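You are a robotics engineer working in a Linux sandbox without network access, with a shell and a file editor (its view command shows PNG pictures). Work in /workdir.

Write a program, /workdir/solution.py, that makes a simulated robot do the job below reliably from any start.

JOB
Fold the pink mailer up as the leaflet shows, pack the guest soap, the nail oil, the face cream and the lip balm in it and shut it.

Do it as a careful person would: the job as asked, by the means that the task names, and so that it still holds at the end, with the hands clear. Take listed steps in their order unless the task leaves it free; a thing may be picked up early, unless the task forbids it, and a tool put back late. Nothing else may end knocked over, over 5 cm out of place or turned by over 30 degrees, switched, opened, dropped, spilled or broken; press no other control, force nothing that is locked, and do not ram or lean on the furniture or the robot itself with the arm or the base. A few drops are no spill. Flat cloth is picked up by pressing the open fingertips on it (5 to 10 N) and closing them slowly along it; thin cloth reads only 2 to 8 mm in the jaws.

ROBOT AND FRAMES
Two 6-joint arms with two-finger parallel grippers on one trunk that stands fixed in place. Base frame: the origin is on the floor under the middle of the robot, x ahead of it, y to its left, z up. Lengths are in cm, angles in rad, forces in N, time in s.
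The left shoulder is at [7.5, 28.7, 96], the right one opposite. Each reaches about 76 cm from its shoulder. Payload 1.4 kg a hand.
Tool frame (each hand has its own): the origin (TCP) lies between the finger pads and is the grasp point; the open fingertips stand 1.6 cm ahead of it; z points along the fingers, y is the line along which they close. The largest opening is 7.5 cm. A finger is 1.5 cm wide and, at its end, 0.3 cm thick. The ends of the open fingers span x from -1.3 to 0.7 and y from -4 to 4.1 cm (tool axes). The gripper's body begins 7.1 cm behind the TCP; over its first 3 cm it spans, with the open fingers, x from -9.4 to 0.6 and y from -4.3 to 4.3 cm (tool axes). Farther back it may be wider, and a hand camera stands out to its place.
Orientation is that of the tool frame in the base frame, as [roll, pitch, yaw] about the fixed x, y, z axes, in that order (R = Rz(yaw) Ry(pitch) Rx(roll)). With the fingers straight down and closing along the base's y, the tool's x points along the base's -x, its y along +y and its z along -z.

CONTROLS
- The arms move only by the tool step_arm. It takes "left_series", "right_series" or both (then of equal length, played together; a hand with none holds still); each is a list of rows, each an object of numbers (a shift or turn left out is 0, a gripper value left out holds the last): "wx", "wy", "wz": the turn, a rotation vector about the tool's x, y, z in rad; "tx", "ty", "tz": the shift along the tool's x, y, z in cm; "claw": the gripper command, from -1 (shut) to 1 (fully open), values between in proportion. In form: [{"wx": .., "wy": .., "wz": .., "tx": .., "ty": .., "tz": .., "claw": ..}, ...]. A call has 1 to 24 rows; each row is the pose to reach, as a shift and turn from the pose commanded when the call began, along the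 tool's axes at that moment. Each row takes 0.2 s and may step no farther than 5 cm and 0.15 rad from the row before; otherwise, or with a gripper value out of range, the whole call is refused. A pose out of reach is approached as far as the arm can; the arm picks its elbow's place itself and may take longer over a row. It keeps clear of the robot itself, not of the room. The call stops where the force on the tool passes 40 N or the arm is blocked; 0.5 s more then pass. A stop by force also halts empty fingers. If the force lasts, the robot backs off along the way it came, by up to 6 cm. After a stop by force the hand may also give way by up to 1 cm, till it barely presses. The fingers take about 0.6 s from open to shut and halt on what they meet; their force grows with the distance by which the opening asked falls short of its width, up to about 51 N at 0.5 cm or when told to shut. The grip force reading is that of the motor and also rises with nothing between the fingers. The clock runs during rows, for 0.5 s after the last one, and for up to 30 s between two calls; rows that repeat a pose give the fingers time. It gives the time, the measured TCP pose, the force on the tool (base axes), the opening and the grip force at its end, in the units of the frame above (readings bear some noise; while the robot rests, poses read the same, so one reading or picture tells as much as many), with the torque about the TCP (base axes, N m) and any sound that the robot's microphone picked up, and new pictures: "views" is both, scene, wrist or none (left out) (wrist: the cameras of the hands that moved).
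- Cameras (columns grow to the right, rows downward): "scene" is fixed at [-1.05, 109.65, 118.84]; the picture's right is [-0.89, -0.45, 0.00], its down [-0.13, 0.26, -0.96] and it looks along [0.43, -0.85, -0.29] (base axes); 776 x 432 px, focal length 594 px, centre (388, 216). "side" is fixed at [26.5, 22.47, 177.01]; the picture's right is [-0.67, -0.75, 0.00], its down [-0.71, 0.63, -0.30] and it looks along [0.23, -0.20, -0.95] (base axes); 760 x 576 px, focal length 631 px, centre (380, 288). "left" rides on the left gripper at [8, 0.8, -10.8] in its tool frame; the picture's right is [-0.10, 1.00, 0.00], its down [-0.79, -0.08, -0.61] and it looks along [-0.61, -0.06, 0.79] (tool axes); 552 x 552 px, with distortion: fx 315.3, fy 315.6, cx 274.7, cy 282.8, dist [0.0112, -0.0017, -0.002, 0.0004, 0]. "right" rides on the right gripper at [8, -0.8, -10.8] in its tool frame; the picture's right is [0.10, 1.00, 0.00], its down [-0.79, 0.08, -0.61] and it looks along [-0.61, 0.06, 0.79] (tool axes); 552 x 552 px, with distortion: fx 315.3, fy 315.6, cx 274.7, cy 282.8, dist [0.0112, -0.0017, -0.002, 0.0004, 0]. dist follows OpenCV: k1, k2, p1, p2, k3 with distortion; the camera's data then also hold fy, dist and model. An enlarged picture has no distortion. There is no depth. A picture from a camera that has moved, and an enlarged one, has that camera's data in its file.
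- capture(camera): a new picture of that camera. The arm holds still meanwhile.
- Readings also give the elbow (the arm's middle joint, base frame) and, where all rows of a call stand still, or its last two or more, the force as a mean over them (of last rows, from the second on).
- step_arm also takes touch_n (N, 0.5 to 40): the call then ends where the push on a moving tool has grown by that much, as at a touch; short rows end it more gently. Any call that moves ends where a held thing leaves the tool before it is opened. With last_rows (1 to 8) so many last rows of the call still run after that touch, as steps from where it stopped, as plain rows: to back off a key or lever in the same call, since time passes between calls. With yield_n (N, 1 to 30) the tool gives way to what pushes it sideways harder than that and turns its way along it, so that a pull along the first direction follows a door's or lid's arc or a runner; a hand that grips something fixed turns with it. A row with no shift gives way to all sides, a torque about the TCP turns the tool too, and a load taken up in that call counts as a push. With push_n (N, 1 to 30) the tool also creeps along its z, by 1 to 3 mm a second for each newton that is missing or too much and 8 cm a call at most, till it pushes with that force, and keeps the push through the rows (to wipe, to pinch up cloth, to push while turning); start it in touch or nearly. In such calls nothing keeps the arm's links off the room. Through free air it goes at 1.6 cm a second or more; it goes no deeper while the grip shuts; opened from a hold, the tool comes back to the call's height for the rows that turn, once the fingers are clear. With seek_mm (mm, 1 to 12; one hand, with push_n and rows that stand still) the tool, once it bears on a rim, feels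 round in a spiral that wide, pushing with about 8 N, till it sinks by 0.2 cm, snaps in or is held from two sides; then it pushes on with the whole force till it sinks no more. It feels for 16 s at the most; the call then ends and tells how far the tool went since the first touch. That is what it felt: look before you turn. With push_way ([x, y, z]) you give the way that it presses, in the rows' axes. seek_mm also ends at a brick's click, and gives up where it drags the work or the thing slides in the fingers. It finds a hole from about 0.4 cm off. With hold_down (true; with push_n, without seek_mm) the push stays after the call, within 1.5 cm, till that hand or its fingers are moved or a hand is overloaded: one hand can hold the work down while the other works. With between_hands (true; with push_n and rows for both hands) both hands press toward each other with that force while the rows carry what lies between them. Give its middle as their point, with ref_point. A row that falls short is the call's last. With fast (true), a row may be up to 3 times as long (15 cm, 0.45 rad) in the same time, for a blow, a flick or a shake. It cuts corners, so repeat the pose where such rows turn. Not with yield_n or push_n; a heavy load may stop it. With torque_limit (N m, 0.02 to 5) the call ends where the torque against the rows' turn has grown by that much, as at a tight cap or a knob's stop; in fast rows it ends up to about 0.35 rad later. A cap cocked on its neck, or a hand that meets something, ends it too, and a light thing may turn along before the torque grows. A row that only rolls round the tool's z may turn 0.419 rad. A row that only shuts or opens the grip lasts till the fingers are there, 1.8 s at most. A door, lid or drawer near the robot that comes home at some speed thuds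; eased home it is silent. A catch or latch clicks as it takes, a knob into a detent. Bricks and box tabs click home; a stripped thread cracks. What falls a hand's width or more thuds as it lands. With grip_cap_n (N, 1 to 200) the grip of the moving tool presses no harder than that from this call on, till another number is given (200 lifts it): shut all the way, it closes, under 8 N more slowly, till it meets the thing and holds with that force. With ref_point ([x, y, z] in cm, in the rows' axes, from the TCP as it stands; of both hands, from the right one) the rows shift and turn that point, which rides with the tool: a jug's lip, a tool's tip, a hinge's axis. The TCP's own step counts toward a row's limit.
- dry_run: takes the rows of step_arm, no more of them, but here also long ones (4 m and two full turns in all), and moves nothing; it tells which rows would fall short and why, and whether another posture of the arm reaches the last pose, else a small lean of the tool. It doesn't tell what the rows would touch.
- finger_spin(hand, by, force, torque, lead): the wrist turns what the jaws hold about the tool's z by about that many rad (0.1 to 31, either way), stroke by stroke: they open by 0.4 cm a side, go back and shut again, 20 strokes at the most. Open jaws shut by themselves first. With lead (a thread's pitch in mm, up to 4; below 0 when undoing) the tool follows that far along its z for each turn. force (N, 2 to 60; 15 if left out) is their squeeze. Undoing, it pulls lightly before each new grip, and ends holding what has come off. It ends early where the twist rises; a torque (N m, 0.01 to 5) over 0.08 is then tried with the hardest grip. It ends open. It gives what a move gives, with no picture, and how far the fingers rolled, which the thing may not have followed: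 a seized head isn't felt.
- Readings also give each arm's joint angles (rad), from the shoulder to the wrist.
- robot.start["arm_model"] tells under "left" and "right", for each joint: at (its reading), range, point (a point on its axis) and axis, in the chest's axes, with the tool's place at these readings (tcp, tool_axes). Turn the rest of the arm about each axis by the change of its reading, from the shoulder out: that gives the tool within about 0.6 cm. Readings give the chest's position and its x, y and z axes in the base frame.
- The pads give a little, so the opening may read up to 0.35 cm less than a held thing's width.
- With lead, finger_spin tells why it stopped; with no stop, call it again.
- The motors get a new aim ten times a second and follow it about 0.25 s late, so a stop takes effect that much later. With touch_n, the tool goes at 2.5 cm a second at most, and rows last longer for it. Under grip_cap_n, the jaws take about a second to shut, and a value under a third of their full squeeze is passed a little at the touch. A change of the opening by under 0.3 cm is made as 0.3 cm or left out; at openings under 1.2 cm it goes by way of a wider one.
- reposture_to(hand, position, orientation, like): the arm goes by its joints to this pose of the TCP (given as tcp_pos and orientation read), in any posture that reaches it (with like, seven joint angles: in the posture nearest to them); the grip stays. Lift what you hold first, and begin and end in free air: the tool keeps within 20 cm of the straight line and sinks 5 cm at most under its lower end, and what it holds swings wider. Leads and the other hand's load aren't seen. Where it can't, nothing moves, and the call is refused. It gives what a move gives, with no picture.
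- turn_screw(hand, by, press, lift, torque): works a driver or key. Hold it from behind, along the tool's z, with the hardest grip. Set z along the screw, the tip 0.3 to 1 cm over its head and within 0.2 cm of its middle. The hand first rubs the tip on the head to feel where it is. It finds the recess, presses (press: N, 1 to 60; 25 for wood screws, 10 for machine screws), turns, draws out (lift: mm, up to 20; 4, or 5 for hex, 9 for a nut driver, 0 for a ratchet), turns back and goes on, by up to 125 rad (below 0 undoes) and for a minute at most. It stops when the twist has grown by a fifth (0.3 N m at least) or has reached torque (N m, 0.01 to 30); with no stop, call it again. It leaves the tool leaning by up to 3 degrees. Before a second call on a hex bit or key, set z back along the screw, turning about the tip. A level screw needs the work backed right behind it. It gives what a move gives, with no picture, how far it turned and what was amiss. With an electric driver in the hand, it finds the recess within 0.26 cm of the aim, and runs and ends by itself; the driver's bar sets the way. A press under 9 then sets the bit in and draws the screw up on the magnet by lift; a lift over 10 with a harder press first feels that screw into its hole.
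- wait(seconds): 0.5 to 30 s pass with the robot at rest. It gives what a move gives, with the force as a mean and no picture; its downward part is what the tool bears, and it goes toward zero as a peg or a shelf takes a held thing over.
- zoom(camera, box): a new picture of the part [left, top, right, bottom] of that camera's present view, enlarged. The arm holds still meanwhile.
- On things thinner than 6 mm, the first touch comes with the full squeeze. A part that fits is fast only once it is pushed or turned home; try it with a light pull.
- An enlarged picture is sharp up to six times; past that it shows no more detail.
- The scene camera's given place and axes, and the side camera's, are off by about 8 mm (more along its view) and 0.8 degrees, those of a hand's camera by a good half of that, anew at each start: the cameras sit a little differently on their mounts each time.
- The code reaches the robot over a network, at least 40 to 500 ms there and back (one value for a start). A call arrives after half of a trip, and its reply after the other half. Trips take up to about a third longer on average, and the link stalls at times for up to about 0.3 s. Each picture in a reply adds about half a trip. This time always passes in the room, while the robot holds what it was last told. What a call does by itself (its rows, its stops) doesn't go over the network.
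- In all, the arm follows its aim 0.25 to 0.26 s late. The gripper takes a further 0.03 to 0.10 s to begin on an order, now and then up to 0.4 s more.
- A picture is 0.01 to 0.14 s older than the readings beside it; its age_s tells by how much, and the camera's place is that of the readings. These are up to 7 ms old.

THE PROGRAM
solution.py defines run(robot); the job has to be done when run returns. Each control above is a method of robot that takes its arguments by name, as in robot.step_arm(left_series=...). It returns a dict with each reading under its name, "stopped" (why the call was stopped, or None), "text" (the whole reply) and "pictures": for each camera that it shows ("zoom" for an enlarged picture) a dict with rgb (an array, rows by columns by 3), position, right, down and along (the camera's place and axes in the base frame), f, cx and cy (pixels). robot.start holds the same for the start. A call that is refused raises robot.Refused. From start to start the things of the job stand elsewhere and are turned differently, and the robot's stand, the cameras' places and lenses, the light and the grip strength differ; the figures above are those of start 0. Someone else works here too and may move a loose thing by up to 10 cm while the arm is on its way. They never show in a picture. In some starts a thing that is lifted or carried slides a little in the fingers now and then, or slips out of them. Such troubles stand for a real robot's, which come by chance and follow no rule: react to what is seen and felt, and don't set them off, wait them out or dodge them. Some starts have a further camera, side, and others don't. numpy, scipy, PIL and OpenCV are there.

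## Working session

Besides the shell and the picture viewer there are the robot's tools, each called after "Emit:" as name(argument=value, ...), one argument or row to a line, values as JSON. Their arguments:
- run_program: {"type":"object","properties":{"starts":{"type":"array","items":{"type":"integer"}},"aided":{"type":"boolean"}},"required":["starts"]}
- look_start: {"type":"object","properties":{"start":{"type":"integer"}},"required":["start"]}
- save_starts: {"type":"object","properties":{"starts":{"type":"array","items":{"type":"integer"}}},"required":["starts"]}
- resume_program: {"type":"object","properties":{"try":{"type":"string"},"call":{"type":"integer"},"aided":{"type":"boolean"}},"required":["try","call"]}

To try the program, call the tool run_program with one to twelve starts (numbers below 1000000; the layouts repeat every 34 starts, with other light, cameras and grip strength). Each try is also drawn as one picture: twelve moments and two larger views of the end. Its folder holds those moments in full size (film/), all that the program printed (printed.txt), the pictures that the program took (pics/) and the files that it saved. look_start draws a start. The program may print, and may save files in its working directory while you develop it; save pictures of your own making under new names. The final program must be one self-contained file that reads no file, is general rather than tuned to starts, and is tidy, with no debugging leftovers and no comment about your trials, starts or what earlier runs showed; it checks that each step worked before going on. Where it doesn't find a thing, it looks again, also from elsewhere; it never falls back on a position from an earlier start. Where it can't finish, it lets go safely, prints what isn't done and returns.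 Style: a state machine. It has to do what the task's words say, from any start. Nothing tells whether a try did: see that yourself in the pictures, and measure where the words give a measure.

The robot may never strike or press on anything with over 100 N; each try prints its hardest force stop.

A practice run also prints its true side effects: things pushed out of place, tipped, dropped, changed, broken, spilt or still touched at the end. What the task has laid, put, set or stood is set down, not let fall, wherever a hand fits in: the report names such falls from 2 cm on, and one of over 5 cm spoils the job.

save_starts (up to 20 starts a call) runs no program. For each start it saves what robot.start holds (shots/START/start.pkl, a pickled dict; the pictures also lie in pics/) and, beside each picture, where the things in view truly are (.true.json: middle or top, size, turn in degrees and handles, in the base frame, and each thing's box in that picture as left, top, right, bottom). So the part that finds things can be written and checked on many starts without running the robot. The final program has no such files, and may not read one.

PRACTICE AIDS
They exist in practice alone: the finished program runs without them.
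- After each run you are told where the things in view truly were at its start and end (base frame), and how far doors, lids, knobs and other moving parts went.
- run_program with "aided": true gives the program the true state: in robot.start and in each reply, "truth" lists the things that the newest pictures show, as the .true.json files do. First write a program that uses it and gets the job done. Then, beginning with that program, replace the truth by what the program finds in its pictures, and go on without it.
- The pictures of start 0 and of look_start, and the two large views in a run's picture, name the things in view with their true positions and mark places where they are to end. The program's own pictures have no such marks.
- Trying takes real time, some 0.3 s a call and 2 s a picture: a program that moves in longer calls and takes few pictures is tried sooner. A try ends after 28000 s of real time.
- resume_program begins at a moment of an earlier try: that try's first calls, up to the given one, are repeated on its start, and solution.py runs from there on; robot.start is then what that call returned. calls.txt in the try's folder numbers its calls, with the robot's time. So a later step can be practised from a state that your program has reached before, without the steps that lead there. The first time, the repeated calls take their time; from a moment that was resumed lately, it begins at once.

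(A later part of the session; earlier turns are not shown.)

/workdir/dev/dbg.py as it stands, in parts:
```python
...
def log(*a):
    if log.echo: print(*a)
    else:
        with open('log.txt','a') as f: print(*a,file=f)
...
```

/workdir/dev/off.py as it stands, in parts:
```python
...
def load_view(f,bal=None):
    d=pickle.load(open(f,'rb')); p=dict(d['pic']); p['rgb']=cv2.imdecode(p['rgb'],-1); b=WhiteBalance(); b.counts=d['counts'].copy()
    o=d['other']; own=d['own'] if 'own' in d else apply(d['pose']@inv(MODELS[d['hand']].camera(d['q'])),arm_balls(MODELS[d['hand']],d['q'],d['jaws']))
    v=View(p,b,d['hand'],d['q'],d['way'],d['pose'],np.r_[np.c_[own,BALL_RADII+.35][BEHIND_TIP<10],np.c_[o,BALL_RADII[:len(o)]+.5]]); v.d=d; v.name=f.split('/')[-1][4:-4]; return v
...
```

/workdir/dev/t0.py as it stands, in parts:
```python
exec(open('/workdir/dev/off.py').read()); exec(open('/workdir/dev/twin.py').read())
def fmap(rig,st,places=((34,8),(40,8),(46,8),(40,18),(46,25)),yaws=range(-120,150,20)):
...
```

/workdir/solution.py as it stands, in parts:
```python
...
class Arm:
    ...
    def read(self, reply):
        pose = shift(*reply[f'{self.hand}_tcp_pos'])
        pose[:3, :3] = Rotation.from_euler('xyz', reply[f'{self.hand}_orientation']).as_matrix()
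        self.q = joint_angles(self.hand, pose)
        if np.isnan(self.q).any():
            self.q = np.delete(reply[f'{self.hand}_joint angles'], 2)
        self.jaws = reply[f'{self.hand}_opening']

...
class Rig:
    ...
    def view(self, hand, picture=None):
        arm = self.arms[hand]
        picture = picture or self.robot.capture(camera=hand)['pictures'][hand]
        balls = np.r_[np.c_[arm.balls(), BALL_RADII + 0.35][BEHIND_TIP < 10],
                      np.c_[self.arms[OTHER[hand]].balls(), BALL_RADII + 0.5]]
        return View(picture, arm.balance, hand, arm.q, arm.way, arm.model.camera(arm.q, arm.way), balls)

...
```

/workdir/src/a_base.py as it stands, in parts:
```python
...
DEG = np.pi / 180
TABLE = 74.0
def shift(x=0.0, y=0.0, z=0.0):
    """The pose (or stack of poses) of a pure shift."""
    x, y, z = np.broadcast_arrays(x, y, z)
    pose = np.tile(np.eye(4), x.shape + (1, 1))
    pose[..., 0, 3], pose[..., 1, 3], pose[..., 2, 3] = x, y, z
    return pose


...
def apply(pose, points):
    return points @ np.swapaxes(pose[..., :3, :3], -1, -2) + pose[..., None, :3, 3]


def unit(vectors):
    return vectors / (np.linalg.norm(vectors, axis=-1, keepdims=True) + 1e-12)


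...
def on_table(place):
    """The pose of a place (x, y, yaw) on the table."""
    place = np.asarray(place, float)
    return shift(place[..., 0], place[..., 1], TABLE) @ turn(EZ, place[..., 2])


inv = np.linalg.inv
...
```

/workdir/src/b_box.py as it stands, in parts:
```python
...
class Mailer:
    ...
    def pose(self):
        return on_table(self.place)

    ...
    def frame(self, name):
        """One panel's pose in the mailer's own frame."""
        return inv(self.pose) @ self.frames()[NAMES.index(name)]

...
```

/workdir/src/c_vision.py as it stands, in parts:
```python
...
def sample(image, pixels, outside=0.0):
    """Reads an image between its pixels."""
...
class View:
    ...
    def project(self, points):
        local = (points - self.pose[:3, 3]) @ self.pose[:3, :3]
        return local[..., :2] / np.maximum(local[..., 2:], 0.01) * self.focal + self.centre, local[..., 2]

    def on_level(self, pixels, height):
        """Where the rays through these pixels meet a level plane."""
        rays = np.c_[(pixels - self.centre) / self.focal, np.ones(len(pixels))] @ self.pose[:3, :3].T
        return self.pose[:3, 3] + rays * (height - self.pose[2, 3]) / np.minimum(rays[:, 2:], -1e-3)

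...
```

```bash
cd /workdir
cat > src/c_wares.py <<'E'


# ---------------------------------------------------------------- the goods

BOARD = 0.6


@dataclasses.dataclass(eq=False)
class Good:
    """A thing to pack, and the tints of its top. The pose is that of its foot; once packed, in the mailer's frame."""
    name: str
    size: tuple
    red: tuple
    blue: tuple
    pose: np.ndarray = None
    packed: bool = False

    @property
    def round(self):
        return self.size[0] == self.size[1]

    def rim(self, margin=0.0):
        """Points around the top, so far outside it."""
        angles = np.arange(7.5, 360, 15) * DEG
        ring = np.c_[np.cos(angles), np.sin(angles)]
        ring = ring if self.round else ring / np.abs(ring).max(1, keepdims=True)
        return np.c_[ring * (np.array(self.size[:2]) / 2 + margin), np.full(len(ring), self.size[2])]

    def beside(self, points):
        """How far points are from the good when seen from above."""
        level = np.abs(apply(inv(self.pose), points)[..., :2])
        return np.linalg.norm(level, axis=-1) - self.size[0] / 2 if self.round else (level - np.array(self.size[:2]) / 2).max(-1)

    def distance(self, points):
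        return np.maximum(self.beside(points), points[..., 2] - self.pose[2, 3] - self.size[2])

    def tinted(self, colours):
        red, blue = (np.log((colours[..., k] + 2) / (colours[..., 1] + 2)) for k in (0, 2))
        return (red > self.red[0]) & (red < self.red[1]) & (blue > self.blue[0]) & (blue < self.blue[1])

    def match(self, view, poses):
        """For each pose, how well the view shows the top's tint and edge there, from 0 to 1."""
        pixels = [view.project(apply(poses, self.rim(margin)))[0] for margin in (-0.5, -0.22, 0.22)]
        top, inner, outer = (sample(view.smooth, ring) for ring in pixels)
        edge = np.minimum(np.abs(np.log((inner + 5) / (outer + 5))).max(-1) / 0.25, 1)
        return (self.tinted(top) * (0.3 + 0.7 * edge * self.tinted(inner)) * (1 - sample(view.hidden, pixels[2], 1.0))).mean(-1)

    def find(self, views, near, radius, foot, random):
        """The pose within a radius at which the views show the good best, and its worst match; `foot` gives the ground's height."""
        pixels = np.argwhere((self.tinted(views[-1].smooth) & ~views[-1].hidden)[::3, ::3])[:, ::-1] * 3
        points = views[-1].on_level(pixels, TABLE + BOARD + self.size[2])
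        points = np.r_[points[np.linalg.norm((points - near)[:, :2], axis=1) < radius], [near]]
        places = np.c_[np.resize(points[:, :2], (np.clip(len(points), 4000, 30000), 2))]
        places = np.c_[places, random.uniform(0, np.pi, len(places))]
        for spread in (0.5, 0.3, 0.15, 0):
            poses = shift(z=foot(places)) @ on_table(places)
            matches = np.array([self.match(view, poses) for view in views])
            order = np.argsort(-matches.sum(0))
            best = places[order[:1 if spread > 0.2 else 20]].mean(0)
            places = best + random.normal(0, [spread, spread, spread / 3], (600, 3))
        return shift(z=foot(places)[0]) @ on_table(best), matches[:, order[0]].min()


def list_goods():
    return [Good('guest soap', (5.4, 3.4, 2.0), (-0.7, -0.11), (-0.5, 0.02)),
            Good('nail oil', (5.6, 2.4, 2.4), (-0.7, 0.03), (0.15, 0.8)),
            Good('face cream', (3.6, 3.6, 2.6), (-0.09, 0.12), (-0.16, 0.13)),
            Good('lip balm', (3.4, 3.4, 1.7), (0.0, 0.55), (-4.0, -0.58))]
E
cat > /tmp/a.py <<'E'
exec(open('/workdir/dev/off.py').read()); rnd=np.random.default_rng(0); R={}
for f in sorted(glob.glob('/workdir/runs/037*/view*.pkl')):
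    d=pickle.load(open(f,'rb')); T={t['name']:t for t in d['truth'] or []}; v=None
    for g in list_goods():
        if g.name in T:
            v=v or load_view(f); c=np.array(T[g.name]['centre']); c[2]=74.6; p,dd=v.project(g.rim(.5)+c); el=unit(v.pose[:3,3]-c)[2]
            if sample(v.hidden,p,1.).max()>0 or el<.55: continue
            t=time.time(); P,s=g.find([v],c+[5,5,0],25,lambda p:.6+0*p[:,0],rnd); t=time.time()-t
            col=sample(v.smooth,v.project(g.rim()*[.3,.3,1]+c)[0]).mean(0)+2
            P2,s2=g.find([v],c+[0,-22,0],18,lambda p:.6+0*p[:,0],rnd)
            R.setdefault(g.name,[]).append(f"{f.split('/')[3][9:]} d{dd[0]:.0f} el{el:.1f} s{s:.2f} e{np.linalg.norm(P[:3,3]-c):.1f} y{0 if g.round else (np.arctan2(P[1,0],P[0,0])/DEG-T[g.name]['yaw']+90)%180-90:.0f} r{np.log(col[0]/col[1]):.2f} b{np.log(col[2]/col[1]):.2f} false{s2:.2f} {t:.1f}s")
for k,l in R.items(): print(k,len(l)); print('\n'.join(l[::max(1,len(l)//7)]))
E
timeout 500 python /tmp/a.py
```

```text
nail oil 9
0 d55 el0.8 s0.79 e0.5 y-1 r-0.23 b0.23 false0.00 0.0s
15 d40 el0.7 s0.98 e2.0 y2 r-0.20 b0.22 false0.00 0.0s
15 d34 el0.9 s1.00 e1.8 y3 r0.00 b0.03 false0.00 0.0s
18 d43 el0.9 s1.00 e1.3 y-1 r-0.24 b0.25 false0.00 0.0s
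18 d51 el0.8 s0.60 e0.4 y-1 r-0.23 b0.23 false0.00 0.0s
2 d50 el0.9 s1.00 e0.7 y0 r-0.23 b0.25 false0.00 0.0s
4 d44 el0.6 s0.88 e4.0 y-1 r-0.17 b0.23 false0.88 0.0s
4 d47 el0.8 s0.73 e0.9 y2 r-0.19 b0.18 false0.00 0.0s
4 d52 el0.8 s0.90 e2.5 y2 r0.04 b-0.08 false0.00 0.0s
face cream 15
0 d50 el0.9 s0.87 e0.5 y0 r0.01 b-0.04 false0.48 0.0s
15 d30 el0.9 s1.00 e1.4 y0 r0.06 b-0.11 false0.61 0.1s
18 d37 el0.9 s1.00 e1.4 y0 r0.02 b-0.07 false0.58 0.0s
18 d27 el0.7 s0.89 e1.1 y0 r0.02 b-0.05 false0.53 0.0s
18 d53 el0.6 s0.63 e14.2 y0 r0.02 b-0.08 false0.63 0.0s
2 d44 el0.6 s0.87 e4.4 y0 r0.01 b-0.00 false0.65 0.0s
2 d54 el0.6 s0.86 e0.9 y0 r0.02 b-0.03 false0.54 0.0s
4 d46 el0.8 s0.84 e1.7 y0 r0.09 b-0.16 false0.59 0.0s
lip balm 8
0 d58 el0.8 s0.91 e0.6 y0 r0.23 b-0.73 false0.00 0.0s
15 d45 el0.6 s0.95 e2.2 y0 r0.31 b-0.83 false0.00 0.0s
15 d39 el0.8 s0.91 e1.9 y0 r0.19 b-0.37 false0.00 0.0s
18 d32 el1.0 s0.98 e2.0 y0 r0.16 b-0.33 false0.00 0.0s
2 d45 el0.6 s0.96 e2.4 y0 r0.14 b-0.26 false0.00 0.0s
2 d53 el0.8 s0.96 e0.8 y0 r0.25 b-0.74 false0.00 0.0s
4 d48 el0.8 s0.88 e0.4 y0 r0.17 b-0.69 false0.00 0.0s
4 d55 el0.7 s0.96 e1.9 y0 r0.17 b-0.36 false0.00 0.0s
guest soap 7
15 d54 el0.7 s0.95 e0.7 y-0 r-0.30 b-0.17 false0.00 0.0s
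18 d33 el1.0 s1.00 e2.0 y-2 r-0.11 b-0.19 false0.00 0.0s
2 d40 el0.7 s0.86 e2.0 y-1 r-0.17 b-0.18 false0.00 0.0s
2 d42 el0.7 s0.98 e3.7 y3 r0.09 b-0.23 false0.49 0.0s
2 d48 el0.9 s1.00 e0.7 y1 r-0.31 b-0.20 false0.00 0.0s
2 d58 el0.6 s0.87 e0.6 y1 r-0.28 b-0.16 false0.00 0.0s
4 d50 el0.8 s0.97 e1.8 y1 r-0.09 b-0.20 false0.00 0.0s
```

```bash
cd /workdir && wc -l src/*.py dev/*.py
```

```text
   209 src/a_base.py
   161 src/b_box.py
   336 src/c_vision.py
    68 src/c_wares.py
   119 src/d_room.py
   200 src/e_rig.py
   481 src/f_strokes.py
   139 src/g_plan.py
   226 src/h_bench.py
    35 dev/armfit.py
    24 dev/armfit2.py
    25 dev/box.py
    19 dev/cam.py
    12 dev/ck.py
    58 dev/dbg.py
    69 dev/devc.py
    16 dev/e1.py
    12 dev/e2.py
    17 dev/e3.py
    23 dev/e4.py
    25 dev/e5.py
    27 dev/e6.py
    17 dev/e7.py
    32 dev/e8.py
    15 dev/ed.py
    51 dev/f1.py
     5 dev/f2.py
    24 dev/f3.py
    18 dev/f4.py
    29 dev/f5.py
    27 dev/f6.py
    10 dev/f7.py
     4 dev/f8.py
     5 dev/f9.py
    26 dev/fake.py
    15 dev/g1.py
    20 dev/g2.py
    13 dev/head.py
    30 dev/kin.py
    28 dev/m.py
    30 dev/off.py
    97 dev/pnp.py
    15 dev/r.py
    12 dev/sheet.py
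    15 dev/t0.py
     6 dev/t1.py
     6 dev/t2.py
     8 dev/t3.py
    13 dev/tool_starts.py
    10 dev/tw.py
   134 dev/twin.py
    68 dev/x.py
    16 dev/zs.py
  3100 total
```

```bash
cd /workdir && cat src/a_base.py src/b_box.py
```

```text
"""Folds the pink mailer, packs the four things in it and shuts it.

Lengths are in cm. A pose is a 4x4 matrix. The mailer's own frame has its origin in the middle
of its base, u from the front wall to the back wall, v to the left and z up from the table.
"""
import contextlib
import dataclasses
import functools
import itertools
import re

import cv2
import numpy as np
from scipy import ndimage
from scipy.spatial import ConvexHull
from scipy.spatial.distance import cdist
from scipy.spatial.transform import Rotation

# ---------------------------------------------------------------- geometry

EX, EY, EZ = np.eye(3)
DEG = np.pi / 180
TABLE = 74.0


def shift(x=0.0, y=0.0, z=0.0):
    """The pose (or stack of poses) of a pure shift."""
    x, y, z = np.broadcast_arrays(x, y, z)
    pose = np.tile(np.eye(4), x.shape + (1, 1))
    pose[..., 0, 3], pose[..., 1, 3], pose[..., 2, 3] = x, y, z
    return pose


def turn(axis, angle):
    """The pose (or stack of poses) of a turn about a unit axis through the origin."""
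    x, y, z = axis
    cross = np.array([[0, -z, y, 0], [z, 0, -x, 0], [-y, x, 0, 0], [0, 0, 0, 0]], float)
    angle = np.asarray(angle, float)[..., None, None]
    return np.eye(4) + np.sin(angle) * cross + (1 - np.cos(angle)) * (cross @ cross)


def nudge(six):
    """The pose of a shift and a rotation vector."""
    pose = shift(*six[:3])
    pose[:3, :3] = Rotation.from_rotvec(six[3:]).as_matrix()
    return pose


def as_six(pose):
    """The shift and rotation vector of a pose (or stack of poses)."""
    return np.concatenate([pose[..., :3, 3], Rotation.from_matrix(pose[..., :3, :3]).as_rotvec()], -1)


def apply(pose, points):
    return points @ np.swapaxes(pose[..., :3, :3], -1, -2) + pose[..., None, :3, 3]


def unit(vectors):
    return vectors / (np.linalg.norm(vectors, axis=-1, keepdims=True) + 1e-12)


def capped(vector, length):
    return unit(vector) * min(np.linalg.norm(vector), length)


def wrap(angle):
    return (angle + np.pi) % (2 * np.pi) - np.pi


def on_table(place):
    """The pose of a place (x, y, yaw) on the table."""
    place = np.asarray(place, float)
    return shift(place[..., 0], place[..., 1], TABLE) @ turn(EZ, place[..., 2])


inv = np.linalg.inv
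DOWN = turn(EY, np.pi)


class Trouble(Exception):
    """A step could not be carried out."""


# ---------------------------------------------------------------- the arms

SIDE = {'left': 1.0, 'right': -1.0}
OTHER = {'left': 'right', 'right': 'left'}
JOINT_LOW = np.array([-2.583, -1.536, 0.42, -1.536, 0.2, -2.059])
JOINT_HIGH = np.array([3.019, 2.059, 2.75, 1.536, 2.94, 2.059])
JOINT_STIFFNESS = np.array([6600, 6600, 7050, 1030, 1030, 850])  # N cm for each rad
UNREAD_GIVE = 0.06  # the share of a joint's give that its motor does not see
UPPER_ARM, FOREARM, FOREARM_RISE, WRIST_LINK = 26.4, 24.5, 6.0, 7.4
WRIST_TO_TCP = np.array([4.4, 0.0, 16.63])
TIP = 1.6
WIDE = 7.5


def link_poses(hand, q):
    """The poses of the six links at joint angles q; the last is the tool's."""
    s = SIDE[hand]
    q = np.moveaxis(np.asarray(q, float), -1, 0)
    steps = (shift(6, 30 * s, 96) @ turn(EZ, -s * q[0]),
             shift(2) @ turn(EY, q[1]),
             shift(z=UPPER_ARM) @ turn(EY, q[2] - np.pi / 2),
             shift(FOREARM, 0, FOREARM_RISE) @ turn(EY, q[3] - np.pi / 2),
             shift(z=-WRIST_LINK) @ turn(EX, s * (q[4] - np.pi / 2)),
             turn(EZ, s * q[5]) @ DOWN @ shift(*WRIST_TO_TCP))
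    return list(itertools.accumulate(steps, np.matmul))


def tool_pose(hand, q):
    return link_poses(hand, q)[-1]


def tip_of(pose):
    return pose[..., :3, 3] + TIP * pose[..., :3, 2]


def joint_angles(hand, pose):
    """Inverse kinematics; NaN where the pose is too far away."""
    s = SIDE[hand]
    wrist = (pose @ shift(*-WRIST_TO_TCP))[..., :3, 3] - [6, 30 * s, 96]
    bearing = np.arctan2(wrist[..., 1], wrist[..., 0])
    m = turn(EZ, -bearing) @ pose @ DOWN
    pitch = np.arctan2(m[..., 0, 2], m[..., 2, 2])
    lean = -np.arcsin(np.clip(m[..., 1, 2], -1, 1))
    roll = np.arctan2(m[..., 1, 0], m[..., 1, 1])
    out = np.hypot(wrist[..., 0], wrist[..., 1]) - 2 + WRIST_LINK * np.sin(pitch)
    up = wrist[..., 2] + WRIST_LINK * np.cos(pitch)
    span, fore = np.hypot(out, up), np.hypot(FOREARM, FOREARM_RISE)
    with np.errstate(invalid='ignore'):
        shoulder = np.arctan2(out, up) - np.arccos((UPPER_ARM**2 + span**2 - fore**2) / (2 * UPPER_ARM * span))
        elbow = np.arccos((span**2 - UPPER_ARM**2 - fore**2) / (2 * UPPER_ARM * fore))
    elbow = elbow + np.arctan2(FOREARM_RISE, FOREARM)
    return np.stack([-s * bearing, shoulder, elbow, pitch - shoulder - elbow + np.pi, s * lean + np.pi / 2, s * roll], -1)


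def joint_room(q):
    """How far (rad) the joints are from their nearest limit."""
    return np.nan_to_num(np.minimum(q - JOINT_LOW, JOINT_HIGH - q), nan=-9.0).min(-1)


def ease(q, elbow=0.85):
    """Like joint_room, but a stretched arm, which is less exact, counts as a limit too."""
    return np.fmin(joint_room(q), q[..., 2] - elbow)


def gravity_torques(hand, q):
    """The torques (N m) that the arm's weight puts on its joints."""
    links = link_poses(hand, q)
    at = [link[..., :3, 3] for link in links]
    masses = ((1, (at[1] + at[2]) / 2, 1.24), (2, (at[2] + at[3]) / 2, 0.85), (3, (at[3] + at[4]) / 2, 0.46),
              (4, at[4], 0.35), (4, at[4] + 6 * links[5][..., :3, 2], 0.7))
    torques = np.zeros(np.shape(q))
    for j in range(1, 5):
        axis = links[j][..., :3, 1] if j < 4 else SIDE[hand] * links[j][..., :3, 0]
        lever = sum(mass * (middle - at[j]) for link, middle, mass in masses if link >= j)
        torques[..., j] = 0.0981 * (lever[..., 0] * axis[..., 1] - lever[..., 1] * axis[..., 0])
    return torques


def yielding(hand, q, force):
    """How far the soft joints give when the fingertips push with a force (N)."""
    links, s = link_poses(hand, q), SIDE[hand]
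    axes = np.stack([link[..., :3, :3] @ axis for link, axis in zip(links, (-s * EZ, EY, EY, EY, s * EX, -s * EZ))], -2)
    pivots = np.stack([link[..., :3, 3] for link in links[:5] + links[4:5]], -2)
    moves = np.cross(axes, apply(links[5], TIP * EZ[None]) - pivots)
    return (moves * np.asarray(force)[..., None, :]).sum(-1) / JOINT_STIFFNESS


class ArmModel:
    """Where a tool and its camera truly are, given the motors' angles."""

    OFFSET, SAG, PLAY, BACKLASH, FOOT, MOUNT = (slice(k, k + 6) for k in range(0, 36, 6))
    USUAL = np.r_[np.zeros(6), np.array([0, .05, .05, .35, .35, 0, 0, .05, 0, .1, .22, 0,
                                         -.17, -.04, 0, -.04, -.07, -.03]) * DEG, 0, 0, 0, 0, -DEG, 0, np.zeros(6)]
    SPREAD = np.r_[np.array([.4, .7, .7, 2.5, 2, 2, .001, .04, .05, .15, .15, .001, .001, .05, .03, .1, .1, .001,
                             .08, .04, .03, .05, .06, .06]) * DEG,
                   1, .4, .8, .6 * DEG, .6 * DEG, .3 * DEG, .6, .6, .6, .4 * DEG, .4 * DEG, .5 * DEG]

    def __init__(self, hand, camera_mount):
        self.hand = hand
        self.camera_mount = camera_mount
        self.errors = self.USUAL.copy()

    def _foot(self, errors):
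        foot = shift(6, 30 * SIDE[self.hand], 90)
        return foot @ nudge(errors[self.FOOT]) @ inv(foot)

    def _bend(self, q, errors):
        load = gravity_torques(self.hand, q)
        return errors[self.OFFSET] + errors[self.SAG] * load + errors[self.PLAY] * np.tanh(load / 0.1)

    def links(self, q, way=0.0, errors=None):
        errors = self.errors if errors is None else errors
        foot = self._foot(errors)
        return [foot @ link for link in link_poses(self.hand, q + self._bend(q, errors) + errors[self.BACKLASH] * way)]

    def tool(self, q, way=0.0):
        return self.links(q, way)[-1]

    def camera(self, q, way=0.0, errors=None):
        errors = self.errors if errors is None else errors
        return self.links(q, way, errors)[-1] @ self.camera_mount @ nudge(errors[self.MOUNT])

    def joints(self, pose):
        """The motor angles that bring the tool to a true pose."""
        true = joint_angles(self.hand, inv(self._foot(self.errors)) @ pose)
        return true - self._bend(true - self.errors[self.OFFSET], self.errors)


# ---------------------------------------------------------------- the mailer

CARD = 0.3
HALF_DEPTH, HALF_WIDTH = 5.68, 9.33
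WALLS, FLAP = ('front', 'back'), ('outer', 'top', 'inner')
YIELD = np.array([0.8, 1.1, 0])  # N cm at which each cm of a crease along u or v gives way


def _arc(u, v, radius, first, last, count):
    return [(u + radius * np.cos(a), v + radius * np.sin(a)) for a in np.linspace(first, last, count) * DEG]


def _both_halves(half):
    return half + [(u, -v) for u, v in half[::-1] if abs(v) > 1e-6]


def _make_panels():
    """For each panel of the flat blank: its parent, a point and the axis of its crease, and its outline."""
    panels = {
        'base': (None, (0, 0), (1, 0), _both_halves([(-5.68, 9.33), (5.68, 9.33)])),
        'front': ('base', (-5.68, 0), (0, 1),
                  _both_halves([(-5.68, 9.0), (-11.43, 9.0)] + _arc(-11.43, 0, 1.05, 90, 0, 4))),
        'back': ('base', (5.68, 0), (0, -1), _both_halves([(5.68, 9.0), (11.4, 9.0)])),
        'lid': ('back', (11.4, 0), (0, -1), _both_halves([(11.4, 8.2), (22.3, 8.2)])),
        'tuck': ('lid', (22.3, 0), (0, -1), _both_halves([(22.3, 7.73)] + _arc(25.25, 5.53, 2.2, 90, 0, 5)))}
    ear = [(6.0, 9.0), (6.0, 13.75), (6.4, 14.22), (9.65, 14.22), (11.05, 11.7), (11.25, 9.0)]
    wing = [(11.65, 8.2), (12.1, 9.65), (13.0, 10.85), (14.4, 12.0), (16.25, 13.07), (19.93, 13.07), (21.65, 8.2)]
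    for side, s in SIDE.items():
        for name, parent, crease, outline in (
                ('front ear', 'front', 9.0, [(-u, v) for u, v in ear]),
                ('back ear', 'back', 9.0, ear),
                ('outer', 'base', 9.33, [(-5.78, 9.33), (5.78, 9.33), (5.78, 15.15), (-5.78, 15.15)]),
                ('top', f'{side} outer', 15.15, [(-5.38, 15.15), (5.38, 15.15), (5.35, 15.85), (-5.35, 15.85)]),
                ('inner', f'{side} top', 15.85, [(-5.35, 15.85), (5.35, 15.85), (5.05, 21.37), (4.0, 21.37), (3.8, 21.7),
                                                (2.1, 21.7), (1.9, 21.37), (-1.9, 21.37), (-2.1, 21.7), (-3.8, 21.7),
                                                (-4.0, 21.37), (-5.05, 21.37)]),
                ('wing', 'lid', 8.2, wing)):
            panels[f'{side} {name}'] = (parent, (0, s * crease), (s, 0), [(u, s * v) for u, v in outline])
    return panels


PANELS = _make_panels()
NAMES = list(PANELS)
PARENT = [NAMES.index(p[0]) if p[0] else -1 for p in PANELS.values()]
CREASE_AT = np.array([(*p[1], 0.0) for p in PANELS.values()])
CREASE_AXIS = np.array([(*p[2], 0.0) for p in PANELS.values()])
OUTLINES = [np.array([(u, v, 0.0) for u, v in p[3]]) for p in PANELS.values()]
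CREASE_MOMENT = {name: np.ptp(outline[np.abs((outline - at) @ np.cross(axis, EZ)) < 0.01] @ (axis * YIELD))
                 for name, outline, at, axis in list(zip(NAMES, OUTLINES, CREASE_AT, CREASE_AXIS))[1:]}
HULLS = [ConvexHull(outline[:, :2]).equations for outline in OUTLINES]


def _ancestry():
    """[i, j] tells whether panel i moves with the crease of panel j."""
    moves = np.eye(len(NAMES), dtype=bool)
    for i in range(1, len(NAMES)):
        moves[i] |= moves[PARENT[i]]
    return moves


def _panel_chart():
    chart = np.full((1000, 1000), 255, np.uint8)
    for i, outline in enumerate(OUTLINES):
        cv2.fillPoly(chart, [np.round((outline[:, :2] + [15, 25]) * 320).astype(np.int32)], i, shift=4)
    return chart


MOVES_WITH = _ancestry()
PANEL_CHART = _panel_chart()


def panel_at(points):
    """The number of the panel at these points of the flat blank; 255 off it."""
    cell = np.clip(np.nan_to_num((points[..., :2] + [15, 25]) * 20 + 0.5), 0, 999).astype(int)
    return PANEL_CHART[cell[..., 1], cell[..., 0]]


def _rim_samples(spacing=0.5):
    """Points along all outlines: their panel, place, outward direction, and whether they lie on a cut edge."""
    rows = []
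    for i, outline in enumerate(OUTLINES):
        ends = np.roll(outline, -1, 0)
        winding = np.sign(np.cross(outline, ends)[:, 2].sum())
        for a, b in zip(outline, ends):
            count = int(np.linalg.norm(b - a) / spacing)
            outward = winding * np.cross(unit(b - a), EZ)
            rows += [(i, a + (b - a) * (k + 0.5) / count, outward) for k in range(count)]
    panel, point, outward = map(np.array, zip(*rows))
    return panel, point, outward, panel_at(point + 0.12 * outward) == 255


def _face_samples():
    points = np.array([(u, v, 0.0) for u in np.arange(-11.3, 28) for v in np.arange(-21.0, 22)])
    panel = panel_at(points)
    return np.r_[panel[panel != 255], RIM_PANEL[RIM_CUT]], np.r_[points[panel != 255], RIM_POINT[RIM_CUT]]


RIM_PANEL, RIM_POINT, RIM_OUT, RIM_CUT = _rim_samples()
FACE_PANEL, FACE_POINT = _face_samples()


class Mailer:
    """The mailer's place (x, y, yaw), its creases' angles (in degrees when indexed) and the panel that it lies on."""

    def __init__(self, place, angles=None, lying='base'):
        self.place = np.array(place, float)
        self.lying = lying
        self.angles = np.zeros(len(NAMES)) if angles is None else np.array(angles, float)

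    def __getitem__(self, name):
        return self.angles[NAMES.index(name)] / DEG

    def rolled(self, side):
        return self[f'{side} outer'] > 80 and sum(self[f'{side} {part}'] for part in FLAP) > 258

    def changed(self, angles=(), place=None, lying='base'):
        other = Mailer(self.place if place is None else place, self.angles, lying)
        for name, angle in dict(angles).items():
            other.angles[NAMES.index(name)] = angle * DEG
        return other

    @property
    def pose(self):
        return on_table(self.place)

    def frames(self):
        """For each panel, the pose that takes it from the flat blank to where it is."""
        folds = np.tile(np.eye(4), (len(NAMES), 1, 1))
        folds[:, :3, :3] = Rotation.from_rotvec(CREASE_AXIS * self.angles[:, None]).as_matrix()
        folds[:, :3, 3] = CREASE_AT - np.einsum('nij,nj->ni', folds[:, :3, :3], CREASE_AT)
        for i in range(1, len(NAMES)):
            folds[i] = folds[PARENT[i]] @ folds[i]
        return self.pose @ shift(z=CARD / 2) @ inv(folds[NAMES.index(self.lying)]) @ folds

    def frame(self, name):
        """One panel's pose in the mailer's own frame."""
        return inv(self.pose) @ self.frames()[NAMES.index(name)]

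    def points(self):
        """Points all over the card."""
        return apply(self.frames()[FACE_PANEL], FACE_POINT[:, None])[:, 0]

    def distance(self, points, panels=NAMES):
        """How far points are from the card."""
        flat = np.ascontiguousarray(points.reshape(-1, 3).T, np.float32)
        nearest = np.full(flat.shape[1], np.inf, np.float32)
        for name, back, hull in zip(NAMES, inv(self.frames()), HULLS):
            if name in panels:
                planes = np.r_[back[2:3], hull @ back[[0, 1, 3]]].astype(np.float32)
                beyond = planes[:, :3] @ flat + planes[:, 3:]
                nearest = np.minimum(nearest, beyond[0]**2 + np.maximum(beyond[1:].max(0), 0)**2)
        return np.sqrt(nearest).reshape(points.shape[:-1]) - CARD / 2

    def by_crease(self, name, along, radius, angle=None, behind=0.0):
        """A point of the mailer's frame on a panel folded to an angle, or so far behind its outer face."""
        i = NAMES.index(name)
        shape = self if angle is None else self.changed({name: angle})
        flat = CREASE_AT[i] + np.multiply.outer(along, np.abs(CREASE_AXIS[i])) + radius * np.cross(EZ, CREASE_AXIS[i])
        return apply(inv(self.pose) @ shape.frames()[i], np.atleast_2d(flat - (behind + CARD / 2) * EZ))
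```

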